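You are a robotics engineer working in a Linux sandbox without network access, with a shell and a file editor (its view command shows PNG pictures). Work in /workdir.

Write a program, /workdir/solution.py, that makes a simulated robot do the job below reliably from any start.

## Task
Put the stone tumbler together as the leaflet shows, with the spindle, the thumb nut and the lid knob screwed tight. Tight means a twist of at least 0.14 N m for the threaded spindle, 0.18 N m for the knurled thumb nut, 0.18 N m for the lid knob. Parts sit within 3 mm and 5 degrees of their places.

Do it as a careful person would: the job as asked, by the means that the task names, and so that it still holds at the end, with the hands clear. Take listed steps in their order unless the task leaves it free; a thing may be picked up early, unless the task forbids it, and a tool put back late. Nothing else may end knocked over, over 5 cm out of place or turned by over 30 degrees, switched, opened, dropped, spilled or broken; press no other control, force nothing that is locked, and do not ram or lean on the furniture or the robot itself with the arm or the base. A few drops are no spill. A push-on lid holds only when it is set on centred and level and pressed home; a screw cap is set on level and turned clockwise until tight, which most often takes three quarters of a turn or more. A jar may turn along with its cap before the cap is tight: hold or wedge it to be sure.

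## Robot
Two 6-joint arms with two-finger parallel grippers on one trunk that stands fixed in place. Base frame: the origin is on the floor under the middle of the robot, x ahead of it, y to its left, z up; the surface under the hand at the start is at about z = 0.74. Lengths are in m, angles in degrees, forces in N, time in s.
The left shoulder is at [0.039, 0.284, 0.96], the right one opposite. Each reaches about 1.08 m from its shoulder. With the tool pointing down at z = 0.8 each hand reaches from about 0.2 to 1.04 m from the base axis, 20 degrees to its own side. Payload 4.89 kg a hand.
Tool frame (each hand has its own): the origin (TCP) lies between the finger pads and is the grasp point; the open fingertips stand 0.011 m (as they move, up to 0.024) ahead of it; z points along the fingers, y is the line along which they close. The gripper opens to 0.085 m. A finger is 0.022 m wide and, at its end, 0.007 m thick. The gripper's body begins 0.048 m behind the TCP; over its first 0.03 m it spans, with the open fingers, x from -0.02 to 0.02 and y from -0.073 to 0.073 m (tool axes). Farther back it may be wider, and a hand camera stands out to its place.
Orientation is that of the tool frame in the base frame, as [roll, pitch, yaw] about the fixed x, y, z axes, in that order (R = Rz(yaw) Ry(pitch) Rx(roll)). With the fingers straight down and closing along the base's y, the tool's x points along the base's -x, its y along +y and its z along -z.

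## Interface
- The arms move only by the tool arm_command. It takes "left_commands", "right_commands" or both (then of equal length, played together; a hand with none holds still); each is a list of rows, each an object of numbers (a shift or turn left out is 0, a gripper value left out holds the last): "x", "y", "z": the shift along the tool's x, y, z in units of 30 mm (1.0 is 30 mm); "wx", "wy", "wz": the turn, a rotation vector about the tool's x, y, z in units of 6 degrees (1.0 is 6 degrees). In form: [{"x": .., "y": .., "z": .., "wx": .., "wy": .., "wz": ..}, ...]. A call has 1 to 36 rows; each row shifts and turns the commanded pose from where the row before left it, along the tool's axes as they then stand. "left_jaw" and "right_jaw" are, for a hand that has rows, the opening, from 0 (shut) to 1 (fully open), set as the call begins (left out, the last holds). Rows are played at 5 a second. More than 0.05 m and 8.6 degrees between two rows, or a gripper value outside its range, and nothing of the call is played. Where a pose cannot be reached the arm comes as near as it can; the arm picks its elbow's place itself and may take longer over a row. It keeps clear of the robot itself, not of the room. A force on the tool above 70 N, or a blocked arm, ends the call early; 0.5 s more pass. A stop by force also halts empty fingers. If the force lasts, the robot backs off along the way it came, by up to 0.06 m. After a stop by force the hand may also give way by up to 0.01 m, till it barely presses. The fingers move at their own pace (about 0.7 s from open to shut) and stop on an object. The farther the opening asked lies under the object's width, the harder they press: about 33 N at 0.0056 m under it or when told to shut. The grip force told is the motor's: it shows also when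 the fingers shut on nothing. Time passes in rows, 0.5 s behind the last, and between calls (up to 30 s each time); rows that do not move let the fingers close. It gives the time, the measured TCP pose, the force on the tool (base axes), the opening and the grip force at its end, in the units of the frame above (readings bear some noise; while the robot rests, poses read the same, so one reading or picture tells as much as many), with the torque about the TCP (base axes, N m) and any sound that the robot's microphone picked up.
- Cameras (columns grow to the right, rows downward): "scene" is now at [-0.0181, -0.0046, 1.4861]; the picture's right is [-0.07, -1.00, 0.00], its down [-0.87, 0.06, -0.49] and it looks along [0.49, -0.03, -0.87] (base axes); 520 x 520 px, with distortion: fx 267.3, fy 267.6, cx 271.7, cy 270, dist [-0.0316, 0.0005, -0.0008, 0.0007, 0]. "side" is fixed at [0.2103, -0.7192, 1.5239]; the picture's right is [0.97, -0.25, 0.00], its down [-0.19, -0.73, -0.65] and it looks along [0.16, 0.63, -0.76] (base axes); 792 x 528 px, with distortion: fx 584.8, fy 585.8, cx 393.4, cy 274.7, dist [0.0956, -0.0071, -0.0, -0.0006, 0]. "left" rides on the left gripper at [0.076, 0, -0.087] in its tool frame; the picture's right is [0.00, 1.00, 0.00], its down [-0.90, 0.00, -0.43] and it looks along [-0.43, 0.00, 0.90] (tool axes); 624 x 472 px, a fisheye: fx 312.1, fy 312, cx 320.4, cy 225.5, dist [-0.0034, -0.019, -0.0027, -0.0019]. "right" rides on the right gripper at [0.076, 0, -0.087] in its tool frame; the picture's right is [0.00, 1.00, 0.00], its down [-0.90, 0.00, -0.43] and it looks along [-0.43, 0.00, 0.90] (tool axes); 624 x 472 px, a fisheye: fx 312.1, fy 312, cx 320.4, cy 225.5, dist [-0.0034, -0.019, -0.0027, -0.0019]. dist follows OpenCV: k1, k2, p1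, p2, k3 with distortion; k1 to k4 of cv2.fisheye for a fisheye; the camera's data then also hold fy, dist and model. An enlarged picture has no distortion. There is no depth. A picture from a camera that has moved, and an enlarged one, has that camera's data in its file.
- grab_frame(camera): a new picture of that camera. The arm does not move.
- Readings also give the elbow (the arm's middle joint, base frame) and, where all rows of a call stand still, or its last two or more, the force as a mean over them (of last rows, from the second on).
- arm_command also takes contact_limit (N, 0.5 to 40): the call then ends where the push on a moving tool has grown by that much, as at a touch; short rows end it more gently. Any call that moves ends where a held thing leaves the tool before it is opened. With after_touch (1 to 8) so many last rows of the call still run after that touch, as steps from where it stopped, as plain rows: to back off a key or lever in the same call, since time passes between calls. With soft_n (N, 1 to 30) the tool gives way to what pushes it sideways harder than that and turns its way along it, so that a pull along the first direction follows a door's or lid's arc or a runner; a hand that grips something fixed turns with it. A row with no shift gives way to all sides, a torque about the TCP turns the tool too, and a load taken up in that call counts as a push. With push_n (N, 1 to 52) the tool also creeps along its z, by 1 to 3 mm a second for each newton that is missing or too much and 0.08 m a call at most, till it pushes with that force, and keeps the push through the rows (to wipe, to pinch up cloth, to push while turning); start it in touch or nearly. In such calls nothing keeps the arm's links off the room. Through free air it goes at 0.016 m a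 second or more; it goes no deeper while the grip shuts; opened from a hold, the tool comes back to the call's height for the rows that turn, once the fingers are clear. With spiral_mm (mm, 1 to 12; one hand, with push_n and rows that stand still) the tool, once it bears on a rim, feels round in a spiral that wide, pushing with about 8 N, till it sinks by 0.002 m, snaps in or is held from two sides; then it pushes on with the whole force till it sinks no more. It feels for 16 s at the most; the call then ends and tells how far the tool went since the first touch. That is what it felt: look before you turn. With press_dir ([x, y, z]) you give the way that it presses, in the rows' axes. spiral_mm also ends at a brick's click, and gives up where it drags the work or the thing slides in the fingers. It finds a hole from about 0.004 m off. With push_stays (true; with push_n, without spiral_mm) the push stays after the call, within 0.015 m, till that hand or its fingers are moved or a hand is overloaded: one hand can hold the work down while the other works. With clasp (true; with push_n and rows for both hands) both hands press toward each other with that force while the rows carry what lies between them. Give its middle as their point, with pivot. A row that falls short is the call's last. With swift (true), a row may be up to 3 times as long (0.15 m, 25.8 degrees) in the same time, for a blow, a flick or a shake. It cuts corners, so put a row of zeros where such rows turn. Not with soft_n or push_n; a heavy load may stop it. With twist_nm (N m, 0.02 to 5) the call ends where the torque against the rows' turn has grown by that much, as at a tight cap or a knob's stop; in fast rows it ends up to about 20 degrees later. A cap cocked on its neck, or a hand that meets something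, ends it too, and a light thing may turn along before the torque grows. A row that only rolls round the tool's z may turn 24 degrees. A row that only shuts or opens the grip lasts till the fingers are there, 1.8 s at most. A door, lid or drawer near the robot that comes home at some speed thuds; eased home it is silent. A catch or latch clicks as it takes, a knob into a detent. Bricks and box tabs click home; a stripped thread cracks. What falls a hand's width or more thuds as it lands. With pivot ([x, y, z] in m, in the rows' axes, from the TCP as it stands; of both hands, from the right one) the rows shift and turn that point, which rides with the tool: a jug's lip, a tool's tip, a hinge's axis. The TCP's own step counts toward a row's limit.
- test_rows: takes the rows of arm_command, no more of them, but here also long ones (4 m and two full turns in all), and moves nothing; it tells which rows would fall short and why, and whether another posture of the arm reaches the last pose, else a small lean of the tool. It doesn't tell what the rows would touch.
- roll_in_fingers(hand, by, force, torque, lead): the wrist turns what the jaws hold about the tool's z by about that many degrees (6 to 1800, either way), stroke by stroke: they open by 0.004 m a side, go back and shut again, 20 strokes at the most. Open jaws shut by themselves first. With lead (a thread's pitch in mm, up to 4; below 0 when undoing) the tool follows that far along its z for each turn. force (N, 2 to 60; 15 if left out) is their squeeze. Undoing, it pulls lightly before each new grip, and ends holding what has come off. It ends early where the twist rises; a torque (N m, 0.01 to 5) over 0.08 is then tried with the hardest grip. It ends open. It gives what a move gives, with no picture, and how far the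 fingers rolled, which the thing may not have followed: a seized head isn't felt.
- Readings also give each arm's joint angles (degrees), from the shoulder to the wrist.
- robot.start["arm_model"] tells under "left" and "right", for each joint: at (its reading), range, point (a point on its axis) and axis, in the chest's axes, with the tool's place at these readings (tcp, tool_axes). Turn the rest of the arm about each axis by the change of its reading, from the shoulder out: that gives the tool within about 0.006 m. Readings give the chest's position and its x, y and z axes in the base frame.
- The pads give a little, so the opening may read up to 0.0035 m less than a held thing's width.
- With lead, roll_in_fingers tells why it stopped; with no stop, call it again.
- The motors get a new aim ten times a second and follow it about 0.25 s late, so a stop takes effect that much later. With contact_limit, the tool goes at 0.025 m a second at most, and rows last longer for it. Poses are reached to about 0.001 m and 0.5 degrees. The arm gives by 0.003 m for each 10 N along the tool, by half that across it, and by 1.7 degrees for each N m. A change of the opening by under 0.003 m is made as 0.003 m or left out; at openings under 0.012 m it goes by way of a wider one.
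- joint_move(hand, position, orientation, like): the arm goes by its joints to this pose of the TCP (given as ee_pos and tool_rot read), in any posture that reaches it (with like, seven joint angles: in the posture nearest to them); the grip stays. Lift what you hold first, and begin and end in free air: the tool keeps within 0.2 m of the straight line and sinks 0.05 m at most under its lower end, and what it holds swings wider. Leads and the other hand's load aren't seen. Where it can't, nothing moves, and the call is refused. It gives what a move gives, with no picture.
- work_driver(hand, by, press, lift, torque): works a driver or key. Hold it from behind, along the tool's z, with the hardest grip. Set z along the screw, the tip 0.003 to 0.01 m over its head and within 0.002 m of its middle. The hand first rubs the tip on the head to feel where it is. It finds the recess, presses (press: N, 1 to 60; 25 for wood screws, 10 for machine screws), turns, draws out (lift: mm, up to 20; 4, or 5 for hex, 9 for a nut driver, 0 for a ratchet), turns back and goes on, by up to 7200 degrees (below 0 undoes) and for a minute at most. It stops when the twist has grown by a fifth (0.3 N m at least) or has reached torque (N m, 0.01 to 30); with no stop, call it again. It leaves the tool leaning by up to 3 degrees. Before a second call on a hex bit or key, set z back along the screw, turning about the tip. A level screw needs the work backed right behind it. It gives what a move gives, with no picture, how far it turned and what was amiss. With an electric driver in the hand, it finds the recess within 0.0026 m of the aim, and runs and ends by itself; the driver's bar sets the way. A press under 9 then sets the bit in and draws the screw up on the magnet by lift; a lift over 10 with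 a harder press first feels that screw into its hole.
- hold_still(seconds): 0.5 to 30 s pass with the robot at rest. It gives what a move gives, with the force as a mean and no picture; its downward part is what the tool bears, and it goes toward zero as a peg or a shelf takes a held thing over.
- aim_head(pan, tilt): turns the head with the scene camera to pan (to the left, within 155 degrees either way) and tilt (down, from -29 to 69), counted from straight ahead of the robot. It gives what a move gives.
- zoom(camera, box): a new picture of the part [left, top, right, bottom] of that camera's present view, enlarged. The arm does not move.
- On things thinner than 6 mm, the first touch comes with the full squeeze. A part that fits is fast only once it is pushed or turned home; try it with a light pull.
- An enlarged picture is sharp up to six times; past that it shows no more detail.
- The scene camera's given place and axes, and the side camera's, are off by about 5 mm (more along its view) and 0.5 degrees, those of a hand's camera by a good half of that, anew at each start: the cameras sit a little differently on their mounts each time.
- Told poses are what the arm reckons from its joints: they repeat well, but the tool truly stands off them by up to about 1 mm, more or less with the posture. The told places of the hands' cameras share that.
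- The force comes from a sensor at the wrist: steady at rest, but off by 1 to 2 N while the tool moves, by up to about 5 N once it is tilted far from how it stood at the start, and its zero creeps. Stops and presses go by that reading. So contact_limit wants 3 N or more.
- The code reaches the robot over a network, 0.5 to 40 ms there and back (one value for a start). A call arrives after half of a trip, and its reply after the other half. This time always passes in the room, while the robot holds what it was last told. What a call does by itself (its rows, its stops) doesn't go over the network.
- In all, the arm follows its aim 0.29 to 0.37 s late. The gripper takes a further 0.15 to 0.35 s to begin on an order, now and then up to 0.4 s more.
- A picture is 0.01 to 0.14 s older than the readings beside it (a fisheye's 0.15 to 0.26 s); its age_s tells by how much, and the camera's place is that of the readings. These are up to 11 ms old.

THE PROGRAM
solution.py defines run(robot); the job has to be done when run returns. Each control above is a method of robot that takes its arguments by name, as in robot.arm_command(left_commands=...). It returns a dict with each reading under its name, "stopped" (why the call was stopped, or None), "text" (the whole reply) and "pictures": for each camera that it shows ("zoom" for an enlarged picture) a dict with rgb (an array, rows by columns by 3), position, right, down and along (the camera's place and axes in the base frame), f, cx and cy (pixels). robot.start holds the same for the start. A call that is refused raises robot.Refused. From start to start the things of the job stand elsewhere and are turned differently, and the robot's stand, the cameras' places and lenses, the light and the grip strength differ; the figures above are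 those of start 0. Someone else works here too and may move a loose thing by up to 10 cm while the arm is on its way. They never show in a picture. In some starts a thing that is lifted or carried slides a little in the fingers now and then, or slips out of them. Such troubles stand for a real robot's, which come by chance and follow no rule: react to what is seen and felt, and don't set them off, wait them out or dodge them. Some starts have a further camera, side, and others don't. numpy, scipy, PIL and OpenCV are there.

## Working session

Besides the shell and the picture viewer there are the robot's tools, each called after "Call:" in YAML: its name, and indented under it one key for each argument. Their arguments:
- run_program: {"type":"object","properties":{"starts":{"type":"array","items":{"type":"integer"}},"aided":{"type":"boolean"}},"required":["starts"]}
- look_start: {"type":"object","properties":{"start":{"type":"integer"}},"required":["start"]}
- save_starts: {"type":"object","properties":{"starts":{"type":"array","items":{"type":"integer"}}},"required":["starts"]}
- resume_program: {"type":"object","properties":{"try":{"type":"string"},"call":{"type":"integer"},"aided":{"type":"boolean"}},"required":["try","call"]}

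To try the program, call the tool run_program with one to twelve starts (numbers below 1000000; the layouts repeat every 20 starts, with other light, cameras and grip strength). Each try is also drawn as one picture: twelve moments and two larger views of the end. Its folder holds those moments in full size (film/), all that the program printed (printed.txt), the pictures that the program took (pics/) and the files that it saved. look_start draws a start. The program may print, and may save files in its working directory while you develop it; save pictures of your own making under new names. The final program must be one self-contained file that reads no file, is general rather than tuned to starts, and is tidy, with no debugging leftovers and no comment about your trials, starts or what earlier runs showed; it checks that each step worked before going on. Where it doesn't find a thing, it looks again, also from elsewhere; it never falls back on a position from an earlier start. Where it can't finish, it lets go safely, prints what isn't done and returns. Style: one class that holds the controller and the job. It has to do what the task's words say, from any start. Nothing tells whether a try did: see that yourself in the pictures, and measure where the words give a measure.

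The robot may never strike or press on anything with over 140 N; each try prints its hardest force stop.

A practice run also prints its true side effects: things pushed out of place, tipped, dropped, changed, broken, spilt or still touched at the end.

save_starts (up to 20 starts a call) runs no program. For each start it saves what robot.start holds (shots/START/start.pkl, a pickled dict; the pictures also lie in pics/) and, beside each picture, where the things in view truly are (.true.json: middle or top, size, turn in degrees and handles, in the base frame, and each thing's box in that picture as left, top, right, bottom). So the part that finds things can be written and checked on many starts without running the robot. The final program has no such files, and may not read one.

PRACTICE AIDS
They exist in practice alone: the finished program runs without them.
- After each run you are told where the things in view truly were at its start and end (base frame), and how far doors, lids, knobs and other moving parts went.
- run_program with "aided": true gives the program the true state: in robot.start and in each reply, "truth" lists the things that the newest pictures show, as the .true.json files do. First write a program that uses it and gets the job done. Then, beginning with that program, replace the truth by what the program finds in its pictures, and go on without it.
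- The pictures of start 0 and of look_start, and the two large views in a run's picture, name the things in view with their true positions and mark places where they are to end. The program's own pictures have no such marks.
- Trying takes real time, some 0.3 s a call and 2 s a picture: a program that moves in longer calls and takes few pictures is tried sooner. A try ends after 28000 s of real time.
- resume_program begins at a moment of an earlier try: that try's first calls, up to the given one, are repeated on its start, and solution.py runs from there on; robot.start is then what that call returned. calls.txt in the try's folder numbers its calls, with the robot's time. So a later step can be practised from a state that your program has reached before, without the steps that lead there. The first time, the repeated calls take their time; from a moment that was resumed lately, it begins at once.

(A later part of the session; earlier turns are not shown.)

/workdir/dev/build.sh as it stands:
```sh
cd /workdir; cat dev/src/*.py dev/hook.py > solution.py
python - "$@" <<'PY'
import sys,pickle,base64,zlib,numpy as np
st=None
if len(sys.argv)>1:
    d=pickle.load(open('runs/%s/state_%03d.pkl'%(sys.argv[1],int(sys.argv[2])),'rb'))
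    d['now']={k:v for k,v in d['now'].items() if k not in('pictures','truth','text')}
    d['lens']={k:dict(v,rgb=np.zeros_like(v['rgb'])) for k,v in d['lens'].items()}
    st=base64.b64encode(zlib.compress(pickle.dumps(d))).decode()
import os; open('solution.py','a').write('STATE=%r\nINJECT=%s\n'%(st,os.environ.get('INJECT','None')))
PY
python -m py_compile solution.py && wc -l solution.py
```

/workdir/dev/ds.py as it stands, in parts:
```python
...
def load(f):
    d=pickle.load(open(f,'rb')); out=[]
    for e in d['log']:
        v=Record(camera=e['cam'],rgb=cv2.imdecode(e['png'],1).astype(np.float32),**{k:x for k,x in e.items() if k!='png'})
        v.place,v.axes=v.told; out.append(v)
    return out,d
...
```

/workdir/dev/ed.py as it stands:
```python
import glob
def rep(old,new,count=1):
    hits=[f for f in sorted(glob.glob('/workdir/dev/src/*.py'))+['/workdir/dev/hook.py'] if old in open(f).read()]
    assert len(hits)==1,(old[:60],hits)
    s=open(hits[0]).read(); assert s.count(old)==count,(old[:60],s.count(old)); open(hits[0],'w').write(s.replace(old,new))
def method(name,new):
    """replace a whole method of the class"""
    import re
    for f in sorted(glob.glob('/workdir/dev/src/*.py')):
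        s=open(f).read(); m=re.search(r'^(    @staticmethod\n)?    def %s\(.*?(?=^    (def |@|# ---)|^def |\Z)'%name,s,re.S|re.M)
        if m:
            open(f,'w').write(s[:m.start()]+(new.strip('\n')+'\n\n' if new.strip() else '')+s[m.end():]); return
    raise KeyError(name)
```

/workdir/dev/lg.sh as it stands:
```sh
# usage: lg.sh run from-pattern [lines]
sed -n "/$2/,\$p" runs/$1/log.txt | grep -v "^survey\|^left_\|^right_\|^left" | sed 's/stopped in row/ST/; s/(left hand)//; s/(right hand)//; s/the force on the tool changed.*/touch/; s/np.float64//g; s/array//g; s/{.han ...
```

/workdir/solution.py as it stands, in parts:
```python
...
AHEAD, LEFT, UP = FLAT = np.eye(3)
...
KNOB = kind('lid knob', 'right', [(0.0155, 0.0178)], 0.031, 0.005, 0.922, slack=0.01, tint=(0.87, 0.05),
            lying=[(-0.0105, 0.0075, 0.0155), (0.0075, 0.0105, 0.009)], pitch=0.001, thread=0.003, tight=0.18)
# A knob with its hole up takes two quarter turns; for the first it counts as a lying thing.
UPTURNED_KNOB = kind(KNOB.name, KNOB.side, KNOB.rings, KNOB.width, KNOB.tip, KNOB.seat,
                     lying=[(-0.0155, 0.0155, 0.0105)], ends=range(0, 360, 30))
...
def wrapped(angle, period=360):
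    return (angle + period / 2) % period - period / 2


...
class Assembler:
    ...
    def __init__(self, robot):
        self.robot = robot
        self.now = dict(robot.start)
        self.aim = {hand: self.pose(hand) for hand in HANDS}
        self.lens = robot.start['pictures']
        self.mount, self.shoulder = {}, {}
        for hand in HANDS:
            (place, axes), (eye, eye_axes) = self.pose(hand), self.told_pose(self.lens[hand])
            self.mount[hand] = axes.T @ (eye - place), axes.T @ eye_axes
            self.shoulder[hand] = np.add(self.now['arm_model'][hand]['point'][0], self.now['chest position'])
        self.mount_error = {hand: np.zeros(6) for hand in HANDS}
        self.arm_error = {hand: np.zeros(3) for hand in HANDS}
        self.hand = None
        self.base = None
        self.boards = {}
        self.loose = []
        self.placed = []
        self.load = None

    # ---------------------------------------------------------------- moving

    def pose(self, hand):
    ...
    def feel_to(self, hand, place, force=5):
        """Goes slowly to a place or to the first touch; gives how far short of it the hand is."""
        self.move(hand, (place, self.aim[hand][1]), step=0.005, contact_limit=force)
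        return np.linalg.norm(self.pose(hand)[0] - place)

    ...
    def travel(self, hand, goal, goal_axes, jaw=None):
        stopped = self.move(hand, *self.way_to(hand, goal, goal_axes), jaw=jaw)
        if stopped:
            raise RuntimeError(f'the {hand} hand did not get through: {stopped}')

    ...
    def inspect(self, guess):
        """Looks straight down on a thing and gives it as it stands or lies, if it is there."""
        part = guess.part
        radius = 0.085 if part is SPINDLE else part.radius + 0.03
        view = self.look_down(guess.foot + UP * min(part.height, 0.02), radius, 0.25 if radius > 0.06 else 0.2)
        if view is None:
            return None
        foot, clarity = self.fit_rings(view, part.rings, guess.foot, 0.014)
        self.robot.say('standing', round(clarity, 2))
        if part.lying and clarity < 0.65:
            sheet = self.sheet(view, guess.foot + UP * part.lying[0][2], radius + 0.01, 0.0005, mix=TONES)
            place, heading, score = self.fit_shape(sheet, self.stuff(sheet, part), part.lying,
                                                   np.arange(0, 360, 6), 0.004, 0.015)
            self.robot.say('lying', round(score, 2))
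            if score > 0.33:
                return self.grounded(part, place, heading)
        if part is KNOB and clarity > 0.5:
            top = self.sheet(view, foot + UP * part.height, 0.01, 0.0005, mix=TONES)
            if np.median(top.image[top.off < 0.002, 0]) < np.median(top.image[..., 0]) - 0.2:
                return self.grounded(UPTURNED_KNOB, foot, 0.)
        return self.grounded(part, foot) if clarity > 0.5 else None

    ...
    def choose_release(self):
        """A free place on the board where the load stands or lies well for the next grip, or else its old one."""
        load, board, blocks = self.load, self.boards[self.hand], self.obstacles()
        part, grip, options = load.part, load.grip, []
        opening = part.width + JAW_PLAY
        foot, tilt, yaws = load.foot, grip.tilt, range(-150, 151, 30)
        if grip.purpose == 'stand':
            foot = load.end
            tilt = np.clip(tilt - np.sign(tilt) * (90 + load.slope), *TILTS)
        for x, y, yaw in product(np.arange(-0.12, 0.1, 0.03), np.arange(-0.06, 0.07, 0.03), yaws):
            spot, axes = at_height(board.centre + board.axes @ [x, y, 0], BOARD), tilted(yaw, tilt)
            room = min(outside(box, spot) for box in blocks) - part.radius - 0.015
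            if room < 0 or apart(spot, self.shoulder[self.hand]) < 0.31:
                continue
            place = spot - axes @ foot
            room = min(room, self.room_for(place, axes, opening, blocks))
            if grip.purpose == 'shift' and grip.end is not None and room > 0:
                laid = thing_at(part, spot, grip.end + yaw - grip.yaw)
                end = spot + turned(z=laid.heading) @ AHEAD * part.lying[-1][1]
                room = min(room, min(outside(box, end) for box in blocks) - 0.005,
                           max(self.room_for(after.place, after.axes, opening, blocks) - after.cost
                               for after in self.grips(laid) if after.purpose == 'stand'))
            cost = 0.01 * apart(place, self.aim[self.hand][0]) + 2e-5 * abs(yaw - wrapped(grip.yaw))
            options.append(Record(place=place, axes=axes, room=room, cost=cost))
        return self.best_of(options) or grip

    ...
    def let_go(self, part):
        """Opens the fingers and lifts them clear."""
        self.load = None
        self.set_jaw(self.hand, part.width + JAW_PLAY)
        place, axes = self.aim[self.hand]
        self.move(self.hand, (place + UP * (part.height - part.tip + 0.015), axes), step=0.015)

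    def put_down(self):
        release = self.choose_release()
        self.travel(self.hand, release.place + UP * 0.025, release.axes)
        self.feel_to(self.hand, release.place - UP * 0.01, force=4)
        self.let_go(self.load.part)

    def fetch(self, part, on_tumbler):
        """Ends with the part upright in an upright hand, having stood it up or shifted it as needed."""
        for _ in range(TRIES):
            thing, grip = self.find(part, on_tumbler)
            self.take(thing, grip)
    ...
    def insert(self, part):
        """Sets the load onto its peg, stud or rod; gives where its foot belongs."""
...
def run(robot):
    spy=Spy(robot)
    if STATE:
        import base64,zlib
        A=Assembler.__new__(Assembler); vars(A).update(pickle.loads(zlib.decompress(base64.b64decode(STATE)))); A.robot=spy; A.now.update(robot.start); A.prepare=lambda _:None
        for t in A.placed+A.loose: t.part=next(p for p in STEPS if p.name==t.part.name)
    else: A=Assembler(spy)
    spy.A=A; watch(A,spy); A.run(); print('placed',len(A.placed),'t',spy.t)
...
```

View /workdir/my/v.png

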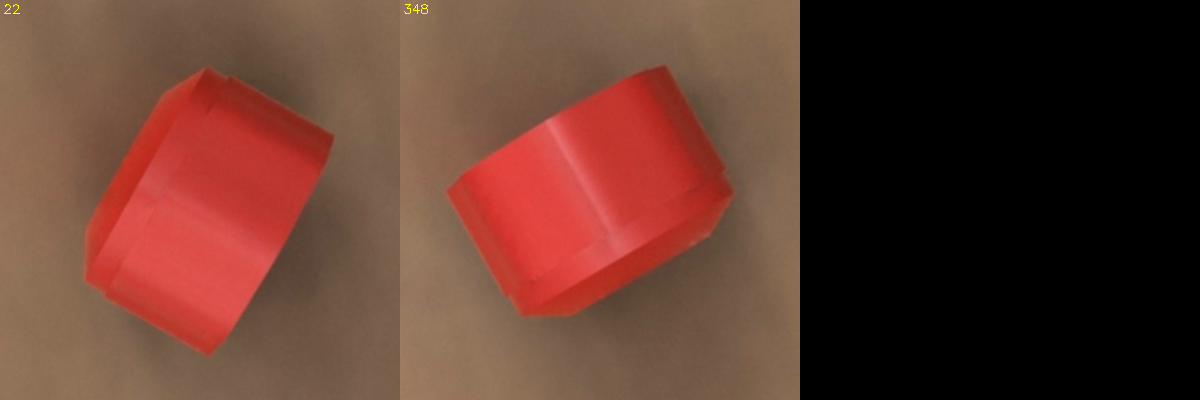

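```bash
cd /workdir; python - <<'E'
import sys,re; sys.path.insert(0,'dev')
from ed import *
rep("lying=[(-0.0105, 0.0075, 0.0155), (0.0075, 0.0105, 0.009)]","lying=[(-0.01, 0.01, 0.0155)]")
rep("        self.load = None\n\n    # ---------------------------------------------------------------- moving","        self.load = None\n        self.knob_heading = 0.\n\n    # ---------------------------------------------------------------- moving")
rep("""            if score > 0.33:
                return""","""            if part is KNOB:
                heading = self.knob_heading + wrapped(heading - self.knob_heading, 180)
            if score > 0.33:
                return""")
method('put_down','''
    def put_down(self):
        """Sets the load down. A lying knob's two ends look alike, so it notes where the top of one comes to point."""
        release, part, grip = self.choose_release(), self.load.part, self.load.grip
        self.travel(self.hand, release.place + UP * 0.025, release.axes)
        self.feel_to(self.hand, release.place - UP * 0.01, force=4)
        self.let_go(part)
        if part is UPTURNED_KNOB:
            self.knob_heading = grip.end + release.yaw - grip.yaw
''')
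rep("options.append(Record(place=place, axes=axes, room=room, cost=cost))","options.append(Record(place=place, axes=axes, yaw=yaw, room=room, cost=cost))")
rep("A.robot=spy; A.now","A.robot=spy; A.knob_heading=0.; A.now")
E
INJECT="{n:(0.6,0.15,0.9) for n in NAME}|{'spring':(0.4,0.3,1.)}" sh dev/build.sh; tail -n 2 solution.py | cut -c1-100
```

```text
1145 solution.py
STATE=None
INJECT={n:(0.6,0.15,0.9) for n in NAME}|{'spring':(0.4,0.3,1.)}
```

Call:
run_program:
  starts: [60,61,62,63,64,65,66,67,68,69]
  aided: true

```text
start 60: the program ran to its end; ended at 575 s after 335 calls; force stops 0; side effects: none; picture: runs/025_start60/film.png
truly, at the start (base frame, m): tumbler base middle [0.392, -0.04, 0.775], turned -79.0 degrees; coil spring middle [0.418, 0.295, 0.765], turned -31.0 degrees; coil spring middle [0.288, 0.137, 0.765], turned 10.0 degrees; coil spring middle [0.355, 0.167, 0.765], turned 19.0 degrees; coil spring middle [0.395, 0.211, 0.765], turned 131.0 degrees; tumbler deck middle [0.49, 0.207, 0.771], turned -84.0 degrees; tumbler bowl middle [0.354, -0.249, 0.783], turned 92.0 degrees; thick washer middle [0.258, -0.408, 0.744], turned -31.0 degrees; tumbler lid middle [0.509, -0.323, 0.757], turned 92.0 degrees; threaded spindle middle [0.278, 0.223, 0.758], turned -141.0 degrees; knurled thumb nut middle [0.387, -0.37, 0.755], turned 92.0 degrees; lid knob middle [0.51, -0.202, 0.759], turned 70.0 degrees; tumbler leaflet middle [0.722, 0.017, 0.873], turned -89.0 degrees; bowl board middle [0.431, -0.286, 0.746], turned -88.0 degrees; deck board middle [0.42, 0.219, 0.746], turned -84.0 degrees
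truly, at the end (base frame, m): tumbler base middle [0.392, -0.04, 0.775], turned -79.0 degrees; coil spring middle [0.421, 0.005, 0.816], turned -21.0 degrees; coil spring middle [0.347, -0.01, 0.816], turned 11.0 degrees; coil spring middle [0.396, 0.048, 0.756], turned 37.0 degrees; coil spring middle [0.414, 0.052, 0.756], turned 102.0 degrees; tumbler deck middle [0.49, 0.207, 0.771], turned -84.0 degrees; tumbler bowl middle [0.354, -0.249, 0.783], turned 92.0 degrees; thick washer middle [0.258, -0.408, 0.744], turned -31.0 degrees; tumbler lid middle [0.509, -0.323, 0.757], turned 92.0 degrees; threaded spindle middle [0.278, 0.223, 0.758], turned -141.0 degrees; knurled thumb nut middle [0.387, -0.37, 0.755], turned 92.0 degrees; lid knob middle [0.51, -0.202, 0.759], turned 70.0 degrees; deck board middle [0.42, 0.219, 0.746], turned -84.0 degrees; bowl board middle [0.431, -0.286, 0.746], turned -88.0 degrees
Trouble: the spring left the fingers.
Trouble: the spring left the fingers.
Trouble: no spring was found that can be gripped.
Trouble: no spring was found that can be gripped.
Trouble: no spring was found that can be gripped.
Trouble: no spring was found that can be gripped.
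Trouble: no spring was found that can be gripped.
Trouble: no spring was found that can be gripped.
Trouble: no spring was found that can be gripped.
Not done: spring, spring, deck, spindle, bowl, washer, thumb nut, lid, lid knob.
placed 2 t 575.5

start 61: the program ran to its end; ended at 277 s after 150 calls; force stops 0; side effects: none; picture: runs/025_start61/film.png
truly, at the start (base frame, m): tumbler base middle [0.402, 0.019, 0.775], turned -92.0 degrees; coil spring middle [0.288, 0.087, 0.749], turned -1.0 degrees; coil spring middle [0.319, 0.158, 0.765], turned -55.0 degrees; coil spring middle [0.318, 0.279, 0.765], turned 87.0 degrees; coil spring middle [0.347, 0.224, 0.765], turned 16.0 degrees; tumbler deck middle [0.493, 0.232, 0.771], turned -86.0 degrees; tumbler bowl middle [0.358, -0.176, 0.783], turned 88.0 degrees; thick washer middle [0.318, -0.296, 0.753], turned 88.0 degrees; tumbler lid middle [0.508, -0.261, 0.757], turned 88.0 degrees; threaded spindle middle [0.388, 0.252, 0.758], turned 167.0 degrees; knurled thumb nut middle [0.256, -0.355, 0.746], turned 97.0 degrees; lid knob middle [0.509, -0.131, 0.759], turned -163.0 degrees; bowl board middle [0.433, -0.218, 0.746], turned -92.0 degrees; tumbler leaflet middle [0.719, 0.058, 0.873], turned -89.0 degrees; deck board middle [0.424, 0.247, 0.746], turned -86.0 degrees
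truly, at the end (base frame, m): tumbler base middle [0.402, 0.019, 0.775], turned -92.0 degrees; coil spring middle [0.4, 0.321, 0.758], turned -121.0 degrees; coil spring middle [0.441, 0.055, 0.816], turned -55.0 degrees; coil spring middle [0.318, 0.279, 0.765], turned 87.0 degrees; coil spring middle [0.347, 0.224, 0.765], turned 16.0 degrees; tumbler deck middle [0.498, 0.232, 0.771], turned -85.0 degrees; tumbler bowl middle [0.358, -0.176, 0.783], turned 88.0 degrees; thick washer middle [0.318, -0.296, 0.753], turned 88.0 degrees; tumbler lid middle [0.508, -0.261, 0.757], turned 88.0 degrees; threaded spindle middle [0.39, 0.253, 0.758], turned 158.0 degrees; knurled thumb nut middle [0.256, -0.355, 0.746], turned 97.0 degrees; lid knob middle [0.509, -0.131, 0.759], turned -163.0 degrees; bowl board middle [0.433, -0.218, 0.746], turned -92.0 degrees; deck board middle [0.424, 0.247, 0.746], turned -86.0 degrees
Trouble: the spring left the fingers.
Trouble: the left hand did not get through: stopped in row 13 (left hand): the arm was blocked (forearm on something outside); the commanded pose is now the measured one.
Trouble: the fingers met something on their way to the spring.
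Trouble: the fingers met something on their way to the spring.
Trouble: the fingers met something on their way to the spring.
Trouble: the fingers met something on their way to the spring.
Trouble: the fingers met something on their way to the spring.
Trouble: the spring left the fingers.
Trouble: the left hand did not get through: stopped in row 6 (left hand): the arm was blocked (forearm on something outside); the commanded pose is now the measured one.
Trouble: the left hand did not get through: stopped in row 3 (left hand): the arm was blocked; the commanded pose is now the measured one.
Trouble: the left hand did not get through: stopped in row 3 (left hand): the arm was blocked; the commanded pose is now the measured one.
Not done: spring, spring, spring, deck, spindle, bowl, washer, thumb nut, lid, lid knob.
placed 1 t 276.6

start 62: the program ran to its end; ended at 656 s after 347 calls; force stops 0; side effects: none; picture: runs/025_start62/film.png
truly, at the start (base frame, m): tumbler base middle [0.53, -0.039, 0.775], turned 8.0 degrees; coil spring middle [0.513, 0.275, 0.765], turned -18.0 degrees; coil spring middle [0.309, 0.069, 0.756], turned 162.0 degrees; coil spring middle [0.296, 0.173, 0.749], turned 102.0 degrees; coil spring middle [0.431, 0.234, 0.765], turned -9.0 degrees; tumbler deck middle [0.552, 0.163, 0.771], turned -91.0 degrees; tumbler bowl middle [0.407, -0.247, 0.783], turned 91.0 degrees; thick washer middle [0.396, -0.351, 0.753], turned -5.0 degrees; tumbler lid middle [0.56, -0.325, 0.757], turned 91.0 degrees; threaded spindle middle [0.385, 0.288, 0.758], turned 56.0 degrees; knurled thumb nut middle [0.459, -0.365, 0.755], turned 163.0 degrees; lid knob middle [0.552, -0.198, 0.759], turned -30.0 degrees; deck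 board middle [0.485, 0.184, 0.746], turned -91.0 degrees; bowl board middle [0.483, -0.286, 0.746], turned -89.0 degrees; tumbler leaflet middle [0.763, -0.038, 0.873], turned -89.0 degrees
truly, at the end (base frame, m): tumbler base middle [0.53, -0.039, 0.775], turned 8.0 degrees; coil spring middle [0.562, 0.004, 0.816], turned -22.0 degrees; coil spring middle [0.498, -0.082, 0.816], turned -112.0 degrees; coil spring middle [0.487, -0.007, 0.816], turned -87.0 degrees; coil spring middle [0.573, -0.017, 0.809], turned -25.0 degrees; tumbler deck middle [0.552, 0.163, 0.771], turned -91.0 degrees; tumbler bowl middle [0.407, -0.247, 0.783], turned 91.0 degrees; thick washer middle [0.396, -0.351, 0.753], turned -5.0 degrees; tumbler lid middle [0.56, -0.325, 0.757], turned 91.0 degrees; threaded spindle middle [0.384, 0.289, 0.758], turned 96.0 degrees; knurled thumb nut middle [0.459, -0.365, 0.755], turned 163.0 degrees; lid knob middle [0.552, -0.198, 0.759], turned -30.0 degrees; bowl board middle [0.483, -0.286, 0.746], turned -89.0 degrees; deck board middle [0.485, 0.184, 0.746], turned -91.0 degrees
Trouble: the spring left the fingers.
Trouble: the spring left the fingers.
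Trouble: the spring left the fingers.
Trouble: no spring was found that can be gripped.
Trouble: no spring was found that can be gripped.
Trouble: no spring was found that can be gripped.
Trouble: the fingers met something on their way to the spring.
Trouble: no spring was found that can be gripped.
Trouble: no spring was found that can be gripped.
Trouble: no spring was found that can be gripped.
Trouble: the fingers met something on their way to the spring.
Not done: spring, deck, spindle, bowl, washer, thumb nut, lid, lid knob.
placed 3 t 655.7

start 63: the program ran to its end; ended at 1225 s after 614 calls; force stops 0; side effects: none; picture: runs/025_start63/film.png
truly, at the start (base frame, m): tumbler base middle [0.564, -0.041, 0.775], turned -94.0 degrees; coil spring middle [0.543, 0.302, 0.756], turned -58.0 degrees; coil spring middle [0.564, 0.115, 0.765], turned 39.0 degrees; coil spring middle [0.576, 0.197, 0.765], turned 86.0 degrees; coil spring middle [0.499, 0.266, 0.765], turned 21.0 degrees; tumbler deck middle [0.694, 0.231, 0.771], turned -10.0 degrees; tumbler bowl middle [0.561, -0.235, 0.783], turned 91.0 degrees; thick washer middle [0.544, -0.375, 0.753], turned 46.0 degrees; tumbler lid middle [0.715, -0.312, 0.757], turned 91.0 degrees; threaded spindle middle [0.483, 0.207, 0.758], turned 149.0 degrees; knurled thumb nut middle [0.604, -0.354, 0.755], turned -45.0 degrees; lid knob middle [0.702, -0.191, 0.759], turned -140.0 degrees; deck board middle [0.612, 0.176, 0.746], turned -91.0 degrees; bowl board middle [0.638, -0.273, 0.746], turned -89.0 degrees
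truly, at the end (base frame, m): tumbler base middle [0.564, -0.041, 0.775], turned -94.0 degrees; coil spring middle [0.598, -0.082, 0.816], turned 41.0 degrees; coil spring middle [0.528, 0.0, 0.816], turned 34.0 degrees; coil spring middle [0.523, -0.076, 0.816], turned 86.0 degrees; coil spring middle [0.604, -0.007, 0.816], turned -33.0 degrees; tumbler deck middle [0.563, -0.042, 0.844], turned -5.0 degrees; tumbler bowl middle [0.563, -0.043, 0.871], turned 92.0 degrees; thick washer middle [0.778, 0.029, 0.754], turned -177.0 degrees; tumbler lid middle [0.715, -0.312, 0.757], turned 91.0 degrees; threaded spindle middle [0.563, -0.042, 0.894], turned -26.0 degrees; knurled thumb nut middle [0.604, -0.354, 0.755], turned -45.0 degrees; lid knob middle [0.702, -0.191, 0.759], turned -140.0 degrees; deck board middle [0.612, 0.176, 0.746], turned -91.0 degrees; bowl board middle [0.638, -0.273, 0.746], turned -89.0 degrees
Trouble: the spring left the fingers.
Trouble: the spindle left the fingers.
Trouble: the spindle left the fingers.
Trouble: the spindle left the fingers.
Trouble: the spindle left the fingers.
Trouble: the bowl left the fingers.
Trouble: the washer left the fingers.
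Trouble: the fingers did not close on the washer.
Trouble: the fingers did not close on the washer.
Trouble: the fingers did not close on the washer.
Trouble: the fingers did not close on the washer.
Trouble: the fingers did not close on the washer.
Trouble: the fingers did not close on the washer.
Trouble: the fingers did not close on the washer.
Not done: washer, thumb nut, lid, lid knob.
placed 7 t 1225.3

start 64: the program ran to its end; ended at 506 s after 269 calls; force stops 0; side effects: none; picture: runs/025_start64/film.png
truly, at the start (base frame, m): tumbler base middle [0.612, 0.011, 0.775], turned -85.0 degrees; coil spring middle [0.524, 0.335, 0.765], turned 170.0 degrees; coil spring middle [0.489, 0.165, 0.765], turned 21.0 degrees; coil spring middle [0.445, 0.368, 0.756], turned -132.0 degrees; coil spring middle [0.461, 0.29, 0.765], turned -95.0 degrees; tumbler deck middle [0.628, 0.219, 0.771], turned -93.0 degrees; tumbler bowl middle [0.449, -0.18, 0.783], turned 90.0 degrees; thick washer middle [0.49, -0.319, 0.753], turned 89.0 degrees; tumbler lid middle [0.601, -0.26, 0.757], turned 90.0 degrees; threaded spindle middle [0.371, 0.288, 0.754], turned -130.0 degrees; knurled thumb nut middle [0.409, -0.364, 0.746], turned 2.0 degrees; lid knob middle [0.658, -0.159, 0.759], turned 6.0 degrees; bowl board middle [0.525, -0.22, 0.746], turned -90.0 degrees; deck board middle [0.536, 0.238, 0.746], turned -90.0 degrees; tumbler leaflet middle [0.826, 0.003, 0.873], turned -89.0 degrees
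truly, at the end (base frame, m): tumbler base middle [0.612, 0.011, 0.775], turned -85.0 degrees; coil spring middle [0.577, -0.03, 0.816], turned 170.0 degrees; coil spring middle [0.647, 0.052, 0.816], turned 24.0 degrees; coil spring middle [0.571, 0.045, 0.816], turned -131.0 degrees; coil spring middle [0.628, 0.058, 0.816], turned -63.0 degrees; tumbler deck middle [0.628, 0.219, 0.771], turned -93.0 degrees; tumbler bowl middle [0.449, -0.18, 0.783], turned 90.0 degrees; thick washer middle [0.49, -0.319, 0.753], turned 89.0 degrees; tumbler lid middle [0.601, -0.26, 0.757], turned 90.0 degrees; threaded spindle middle [0.371, 0.288, 0.754], turned -130.0 degrees; knurled thumb nut middle [0.409, -0.364, 0.746], turned 2.0 degrees; lid knob middle [0.658, -0.159, 0.759], turned 6.0 degrees; bowl board middle [0.525, -0.22, 0.746], turned -90.0 degrees; deck board middle [0.536, 0.238, 0.746], turned -90.0 degrees
Trouble: the spring left the fingers.
Trouble: no spring was found that can be gripped.
Trouble: no spring was found that can be gripped.
Trouble: no spring was found that can be gripped.
Trouble: no spring was found that can be gripped.
Trouble: no spring was found that can be gripped.
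Trouble: no spring was found that can be gripped.
Trouble: no spring was found that can be gripped.
Trouble: no spring was found that can be gripped.
Not done: spring, deck, spindle, bowl, washer, thumb nut, lid, lid knob.
placed 3 t 505.5

start 65: the program ran to its end; ended at 1355 s after 648 calls; force stops 0; side effects: none; picture: runs/025_start65/film.png
truly, at the start (base frame, m): tumbler base middle [0.42, -0.081, 0.775], turned 84.0 degrees; coil spring middle [0.341, 0.21, 0.765], turned -135.0 degrees; coil spring middle [0.393, 0.105, 0.765], turned 164.0 degrees; coil spring middle [0.258, 0.087, 0.756], turned -143.0 degrees; coil spring middle [0.376, 0.046, 0.765], turned 58.0 degrees; tumbler deck middle [0.491, 0.118, 0.771], turned -89.0 degrees; tumbler bowl middle [0.347, -0.281, 0.783], turned 88.0 degrees; thick washer middle [0.317, -0.425, 0.753], turned 31.0 degrees; tumbler lid middle [0.495, -0.368, 0.757], turned 88.0 degrees; threaded spindle middle [0.471, 0.223, 0.758], turned 85.0 degrees; knurled thumb nut middle [0.369, -0.404, 0.755], turned 88.0 degrees; lid knob middle [0.524, -0.247, 0.759], turned 88.0 degrees; tumbler leaflet middle [0.722, -0.12, 0.873], turned -95.0 degrees; bowl board middle [0.421, -0.325, 0.746], turned -92.0 degrees; deck board middle [0.423, 0.137, 0.746], turned -89.0 degrees
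truly, at the end (base frame, m): tumbler base middle [0.42, -0.081, 0.775], turned 84.0 degrees; coil spring middle [0.378, -0.115, 0.816], turned -137.0 degrees; coil spring middle [0.387, -0.039, 0.816], turned 151.0 degrees; coil spring middle [0.453, -0.124, 0.816], turned 148.0 degrees; coil spring middle [0.462, -0.048, 0.816], turned 60.0 degrees; tumbler deck middle [0.42, -0.081, 0.844], turned -97.0 degrees; tumbler bowl middle [0.42, -0.081, 0.871], turned 100.0 degrees; thick washer middle [0.42, -0.081, 0.887], turned 20.0 degrees; tumbler lid middle [0.419, -0.082, 0.914], turned 87.0 degrees; threaded spindle middle [0.42, -0.081, 0.894], turned 39.0 degrees; knurled thumb nut middle [0.42, -0.081, 0.898], turned 27.0 degrees; lid knob middle [0.42, -0.081, 0.932], turned 82.0 degrees; bowl board middle [0.421, -0.324, 0.746], turned -92.0 degrees; deck board middle [0.424, 0.137, 0.746], turned -89.0 degrees
Trouble: the spring left the fingers.
Trouble: the spring left the fingers.
Trouble: the fingers did not close on the spring.
Trouble: the deck left the fingers.
Trouble: the bowl left the fingers.
Trouble: the washer left the fingers.
Trouble: the lid knob left the fingers.
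The tumbler is put together.
placed 11 t 1354.5

start 66: the program ran to its end; ended at 1267 s after 607 calls; force stops 0; side effects: none; picture: runs/025_start66/film.png
truly, at the start (base frame, m): tumbler base middle [0.492, 0.02, 0.775], turned -95.0 degrees; coil spring middle [0.433, 0.367, 0.756], turned 157.0 degrees; coil spring middle [0.257, 0.185, 0.756], turned 130.0 degrees; coil spring middle [0.391, 0.23, 0.765], turned -91.0 degrees; coil spring middle [0.317, 0.305, 0.765], turned -43.0 degrees; tumbler deck middle [0.493, 0.22, 0.771], turned -90.0 degrees; tumbler bowl middle [0.334, -0.18, 0.783], turned 92.0 degrees; thick washer middle [0.301, -0.289, 0.753], turned 71.0 degrees; tumbler lid middle [0.488, -0.256, 0.757], turned 92.0 degrees; threaded spindle middle [0.375, 0.301, 0.758], turned 75.0 degrees; knurled thumb nut middle [0.436, -0.127, 0.755], turned -50.0 degrees; lid knob middle [0.487, -0.13, 0.759], turned 2.0 degrees; deck board middle [0.425, 0.24, 0.746], turned -90.0 degrees; tumbler leaflet middle [0.709, 0.023, 0.873], turned -94.0 degrees; bowl board middle [0.411, -0.218, 0.746], turned -88.0 degrees
truly, at the end (base frame, m): tumbler base middle [0.492, 0.02, 0.775], turned -95.0 degrees; coil spring middle [0.526, -0.022, 0.816], turned -177.0 degrees; coil spring middle [0.45, -0.014, 0.816], turned 129.0 degrees; coil spring middle [0.534, 0.054, 0.816], turned -112.0 degrees; coil spring middle [0.458, 0.061, 0.816], turned -44.0 degrees; tumbler deck middle [0.492, 0.02, 0.844], turned -96.0 degrees; tumbler bowl middle [0.492, 0.02, 0.871], turned 90.0 degrees; thick washer middle [0.492, 0.02, 0.887], turned 66.0 degrees; tumbler lid middle [0.492, 0.019, 0.914], turned 92.0 degrees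; threaded spindle middle [0.492, 0.02, 0.894], turned 50.0 degrees; knurled thumb nut middle [0.492, 0.02, 0.898], turned 3.0 degrees; lid knob middle [0.492, 0.02, 0.932], turned -34.0 degrees; bowl board middle [0.411, -0.218, 0.746], turned -88.0 degrees; deck board middle [0.425, 0.24, 0.746], turned -90.0 degrees
Trouble: the spring left the fingers.
Trouble: no spring was found that can be gripped.
Trouble: the bowl left the fingers.
Trouble: the lid left the fingers.
Trouble: the lid knob left the fingers.
The tumbler is put together.
placed 11 t 1267.3

start 67: the program ran to its end; ended at 1229 s after 596 calls; force stops 0; side effects: tum deck was dropped, not set down; tum bowl was dropped, not set down; tum spindle was dropped, not set down; picture: runs/025_start67/film.png
truly, at the start (base frame, m): tumbler base middle [0.434, -0.085, 0.775], turned 99.0 degrees; coil spring middle [0.387, 0.237, 0.765], turned -55.0 degrees; coil spring middle [0.482, 0.266, 0.756], turned 113.0 degrees; coil spring middle [0.447, 0.06, 0.765], turned -67.0 degrees; coil spring middle [0.344, 0.081, 0.765], turned 108.0 degrees; tumbler deck middle [0.571, 0.122, 0.771], turned -7.0 degrees; tumbler bowl middle [0.404, -0.281, 0.783], turned 91.0 degrees; thick washer middle [0.37, -0.419, 0.753], turned 91.0 degrees; tumbler lid middle [0.557, -0.359, 0.757], turned 91.0 degrees; threaded spindle middle [0.413, 0.142, 0.758], turned 94.0 degrees; knurled thumb nut middle [0.433, -0.403, 0.755], turned 91.0 degrees; lid knob middle [0.552, -0.234, 0.759], turned 10.0 degrees; deck board middle [0.475, 0.14, 0.746], turned -90.0 degrees; bowl board middle [0.48, -0.32, 0.746], turned -89.0 degrees; tumbler leaflet middle [0.775, -0.138, 0.873], turned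 -94.0 degrees
truly, at the end (base frame, m): tumbler base middle [0.434, -0.085, 0.775], turned 99.0 degrees; coil spring middle [0.391, -0.053, 0.816], turned -59.0 degrees; coil spring middle [0.478, -0.117, 0.816], turned 113.0 degrees; coil spring middle [0.466, -0.042, 0.816], turned -65.0 degrees; coil spring middle [0.403, -0.129, 0.816], turned 114.0 degrees; tumbler deck middle [0.434, -0.085, 0.844], turned -82.0 degrees; tumbler bowl middle [0.434, -0.085, 0.871], turned 89.0 degrees; thick washer middle [0.435, -0.086, 0.887], turned -48.0 degrees; tumbler lid middle [0.435, -0.086, 0.914], turned 91.0 degrees; threaded spindle middle [0.434, -0.085, 0.894], turned -173.0 degrees; knurled thumb nut middle [0.434, -0.085, 0.898], turned 152.0 degrees; lid knob middle [0.434, -0.085, 0.932], turned 44.0 degrees; bowl board middle [0.48, -0.32, 0.746], turned -89.0 degrees; deck board middle [0.475, 0.14, 0.746], turned -90.0 degrees
Trouble: the spring left the fingers.
Trouble: the deck left the fingers.
Trouble: the spindle left the fingers.
Trouble: the bowl left the fingers.
Trouble: the washer left the fingers.
The tumbler is put together.
placed 11 t 1228.5

start 68: the program ran to its end; ended at 1341 s after 680 calls; force stops 0; side effects: tum nut was dropped, not set down; tum bowl was dropped, not set down; tum deck was dropped, not set down; tum spindle was dropped, not set down; tum lid was dropped, not set down; picture: runs/025_start68/film.png
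truly, at the start (base frame, m): tumbler base middle [0.586, -0.074, 0.775], turned -95.0 degrees; coil spring middle [0.478, 0.168, 0.765], turned -119.0 degrees; coil spring middle [0.5, 0.119, 0.765], turned 4.0 degrees; coil spring middle [0.397, 0.183, 0.765], turned 125.0 degrees; coil spring middle [0.356, 0.132, 0.756], turned -107.0 degrees; tumbler deck middle [0.601, 0.246, 0.771], turned 102.0 degrees; tumbler bowl middle [0.444, -0.28, 0.783], turned 88.0 degrees; thick washer middle [0.403, -0.401, 0.753], turned 88.0 degrees; tumbler lid middle [0.593, -0.366, 0.757], turned 88.0 degrees; threaded spindle middle [0.457, 0.257, 0.758], turned 65.0 degrees; knurled thumb nut middle [0.467, -0.403, 0.755], turned 88.0 degrees; lid knob middle [0.59, -0.256, 0.759], turned 151.0 degrees; bowl board middle [0.518, -0.323, 0.746], turned -92.0 degrees; tumbler leaflet middle [0.823, -0.006, 0.873], turned -87.0 degrees; deck board middle [0.52, 0.171, 0.746], turned -90.0 degrees
truly, at the end (base frame, m): tumbler base middle [0.586, -0.074, 0.775], turned -95.0 degrees; coil spring middle [0.552, -0.032, 0.816], turned -118.0 degrees; coil spring middle [0.628, -0.04, 0.816], turned 3.0 degrees; coil spring middle [0.544, -0.108, 0.816], turned 106.0 degrees; coil spring middle [0.62, -0.116, 0.816], turned -117.0 degrees; tumbler deck middle [0.586, -0.074, 0.844], turned 83.0 degrees; tumbler bowl middle [0.586, -0.073, 0.871], turned 85.0 degrees; thick washer middle [0.586, -0.074, 0.887], turned 85.0 degrees; tumbler lid middle [0.619, -0.235, 0.773], turned 111.0 degrees; threaded spindle middle [0.586, -0.074, 0.894], turned 69.0 degrees; knurled thumb nut middle [0.586, -0.074, 0.898], turned 26.0 degrees; lid knob middle [0.589, -0.256, 0.759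], turned 151.0 degrees; bowl board middle [0.518, -0.323, 0.746], turned -92.0 degrees; deck board middle [0.521, 0.171, 0.746], turned -90.0 degrees
Trouble: the deck left the fingers.
Trouble: the spindle left the fingers.
Trouble: the spindle left the fingers.
Trouble: the bowl left the fingers.
Trouble: the fingers did not close on the washer.
Trouble: the thumb nut left the fingers.
Trouble: the lid left the fingers.
Trouble: no lid was found that can be gripped.
Trouble: no lid was found that can be gripped.
Trouble: no lid was found that can be gripped.
Trouble: no lid was found that can be gripped.
Trouble: no lid was found that can be gripped.
Trouble: no lid was found that can be gripped.
Trouble: no lid was found that can be gripped.
Not done: lid, lid knob.
placed 9 t 1340.7

start 69: the program ran to its end; ended at 929 s after 502 calls; force stops 0; side effects: none; picture: runs/025_start69/film.png
truly, at the start (base frame, m): tumbler base middle [0.548, 0.021, 0.775], turned 4.0 degrees; coil spring middle [0.432, 0.268, 0.765], turned -162.0 degrees; coil spring middle [0.395, 0.259, 0.765], turned 134.0 degrees; coil spring middle [0.393, 0.17, 0.765], turned 124.0 degrees; coil spring middle [0.344, 0.299, 0.765], turned 96.0 degrees; tumbler deck middle [0.538, 0.239, 0.771], turned -86.0 degrees; tumbler bowl middle [0.385, -0.2, 0.783], turned 94.0 degrees; thick washer middle [0.398, -0.3, 0.753], turned 122.0 degrees; tumbler lid middle [0.542, -0.268, 0.757], turned 94.0 degrees; threaded spindle middle [0.416, 0.216, 0.758], turned -29.0 degrees; knurled thumb nut middle [0.503, -0.144, 0.755], turned -72.0 degrees; lid knob middle [0.557, -0.145, 0.759], turned 94.0 degrees; bowl board middle [0.464, -0.234, 0.746], turned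 -86.0 degrees; tumbler leaflet middle [0.775, 0.064, 0.873], turned -92.0 degrees; deck board middle [0.469, 0.254, 0.746], turned -86.0 degrees
truly, at the end (base frame, m): tumbler base middle [0.548, 0.021, 0.775], turned 4.0 degrees; coil spring middle [0.507, 0.057, 0.816], turned 178.0 degrees; coil spring middle [0.588, -0.014, 0.816], turned 97.0 degrees; coil spring middle [0.583, 0.062, 0.816], turned -153.0 degrees; coil spring middle [0.512, -0.019, 0.816], turned 97.0 degrees; tumbler deck middle [0.547, 0.021, 0.844], turned -87.0 degrees; tumbler bowl middle [0.547, 0.022, 0.871], turned 28.0 degrees; thick washer middle [0.571, -0.011, 0.848], turned -161.0 degrees; tumbler lid middle [0.542, -0.268, 0.757], turned 94.0 degrees; threaded spindle middle [0.547, 0.021, 0.894], turned -139.0 degrees; knurled thumb nut middle [0.504, -0.144, 0.755], turned -72.0 degrees; lid knob middle [0.557, -0.145, 0.759], turned 94.0 degrees; bowl board middle [0.464, -0.234, 0.746], turned -86.0 degrees; deck board middle [0.469, 0.254, 0.746], turned -86.0 degrees
Trouble: the deck left the fingers.
Trouble: the bowl left the fingers.
Trouble: the washer left the fingers.
Trouble: no washer was found that can be gripped.
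Trouble: no washer was found that can be gripped.
Trouble: no washer was found that can be gripped.
Trouble: no washer was found that can be gripped.
Trouble: no washer was found that can be gripped.
Trouble: no washer was found that can be gripped.
Trouble: no washer was found that can be gripped.
Not done: washer, thumb nut, lid, lid knob.
placed 7 t 929.3
```

```bash
cd /workdir; sh dev/lg.sh 025_start61 "=== install spring" 200 175 | grep -v "^shows\|^stand\|^lying" | sed -n '1,48p'
```

```text
=== install spring call 28 t 58.8
#29 t62 r n10 [ 0.4796 -0.362 1.0991] [0. 0. 0.] F [-0.4, 0.5, -0.6] Mz -0.01 w 0.0852 
#31 t64 l n9 [0.3943 0.2473 1.1119] [-0. 0. 0.] F [0.1, 1.3, -0.3] Mz -0.01 w 0.0852 
#34 t70 l n13 [0.366 0.0893 0.8728] [ 0. -0. 0.] F [-0.3, 0.8, 0.1] Mz 0.0 w 0.0852 
inspect spring (([0.2899, 0.0874, 0.74 ]), (88.8)) truth ([0.288, 0.087, 0.749], 90)
grip stand yaw 269 tilt -40 room 0.0039
#37 t76 l n25 [0.2899 0.0974 0.8319] [-91. -40. 1.] F [-1.4, 0.5, 0.3] Mz 0.12 w 0.034 
#38 t81 l n22 [0.2901 0.0976 0.7676] [-91. -40. 1.] F [-0.6, 0.5, 1.4] Mz 0.05 w 0.034 {'cl': 5} 
#39 t82 l n2 [0.2901 0.0976 0.7676] [-91. -40. 1.] F [-0.6, 0.5, 1.4] Mz 0.06 w 0.0177 
release [0.4292 0.3233 0.7753] [ 60. -43. 25.] room 0.0122
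INJECT spring row 27 of 36
#43 t92 l n36 [0.4134 0.2975 0.8574] [ 42. -43. 22.] F [-1.3, 0.3, 1.7] Mz 0.1 w 0.0 
#44 t94 l n6 [0.4275 0.291 0.801 ] [ 43. -43. 22.] F [-2.0, 0.6, 2.0] Mz 0.18 w 0.0 
TROUBLE the spring left the fingers
=== install spring call 44 t 94.0
#46 t97 l n28 [0.4684 0.3874 0.7919] [ 59. -48. 28.] F [-1.9, 0.4, 2.6] Mz 0.17 w 0.0848 ST 13 : the arm was blocked (forearm on something outside); the com 
TROUBLE the left hand did not get through: ST 13 : the arm was blocked (forearm on something outside); the commanded pose is now the measured one
=== install spring call 46 t 97.0
#48 t102 l n23 [0.3946 0.247 1.1117] [0. 0. 0.] F [0.1, 1.0, -0.4] Mz 0.0 w 0.0848 
#51 t107 l n12 [0.4955 0.2865 0.8811] [0. 0. 0.] F [-0.5, 0.9, 0.0] Mz 0.01 w 0.0848 
inspect spring (([0.4199, 0.2864, 0.749 ]), (49.2)) truth ([0.42, 0.286, 0.758], 90)
grip stand yaw 409 tilt -40 room 0.0000
#54 t112 l n17 [0.4133 0.2784 0.831 ] [ 49. 30. -26.] F [-0.7, 1.2, 0.6] Mz -0.08 w 0.0343 
#55 t116 l n19 [0.4137 0.2783 0.7815] [ 49. 30. -26.] F [-1.0, 0.9, 0.8] Mz -0.11 w 0.0343 {'cl': 5} ST 17 : touch
TROUBLE the fingers met something on their way to the spring
=== install spring call 55 t 115.5
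#57 t120 l n19 [0.462 0.0548 0.9296] [ 0. -0. 0.] F [0.4, 1.1, -0.3] Mz -0.01 w 0.0852 
#60 t123 l n12 [0.3729 0.0192 1.1632] [ 0. -0. 0.] F [0.0, 1.4, -0.5] Mz 0.0 w 0.0852 
#63 t127 l n11 [0.3953 0.2473 1.1117] [ 0. -0. 0.] F [0.1, 0.6, 0.6] Mz 0.01 w 0.0852 
#66 t132 l n12 [0.3951 0.1547 0.8811] [ 0. -0. -0.] F [0.2, 1.1, -0.2] Mz 0.01 w 0.0852 
inspect spring (([0.3187, 0.1579, 0.749 ]), None) truth ([0.319, 0.158, 0.765], 0)
grip fit yaw 0 tilt 0 room 0.0122
#69 t134 l n7 [0.3191 0.1584 0.8368] [ 0. -0. -0.] F [0.3, 1.4, 0.6] Mz 0.0 w 0.0343 
#70 t138 l n17 [0.3195 0.1585 0.787 ] [ 0. -0. -0.] F [-0.4, 1.1, 0.3] Mz 0.02 w 0.0343 {'cl': 5} 
#71 t140 l n2 [0.3195 0.1585 0.7871] [-0. -0. -0.] F [-0.2, 1.0, -0.1] Mz 0.01 w 0.0189 
#72 t144 l n15 [0.5167 0.0533 0.8683] [-0. -0. -0.] F [-0.2, 1.3, 0.0] Mz 0.0 w 0.0189 
sight spring [0.4413 0.0549 0.8 ] 0.8
#74 t145 l n6 [0.4421 0.0548 0.8572] [-0. 0. 0.] F [-0.1, 1.3, -0.3] Mz 0.01 w 0.0189 
#75 t148 l n9 [0.4422 0.0547 0.838 ] [-0. 0. 0.] F [0.2, 1.1, 0.5] Mz -0.01 w 0.0189 {'cl': 5} ST 8 : touch
short by -0.0001
#76 t149 l n2 [0.4422 0.0547 0.838 ] [-0. 0. 0.] F [0.3, 1.4, 0.1] Mz 0.01 w 0.0348 
#77 t151 l n6 [0.4423 0.0548 0.8705] [-0. 0. 0.] F [-0.1, 1.2, -1.0] Mz -0.01 w 0.0348 
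#79 t153 l n5 [0.5166 0.0546 0.8977] [-0. 0. 0.] F [-0.4, 0.8, -0.1] Mz 0.01 w 0.0852 
=== install spring call 80 t 152.7
#82 t156 l n14 [0.3947 0.2471 1.1118] [-0. -0. -0.] F [0.3, 0.9, 0.0] Mz 0.0 w 0.0852 
#85 t161 l n12 [0.4919 0.2822 0.8814] [-0. -0. -0.] F [-0.1, 0.4, 0.2] Mz 0.0 w 0.0852 
inspect spring (([0.4199, 0.2864, 0.749 ]), (49.2)) truth ([0.42, 0.286, 0.758], 90)
grip stand yaw 409 tilt -40 room 0.0008
```

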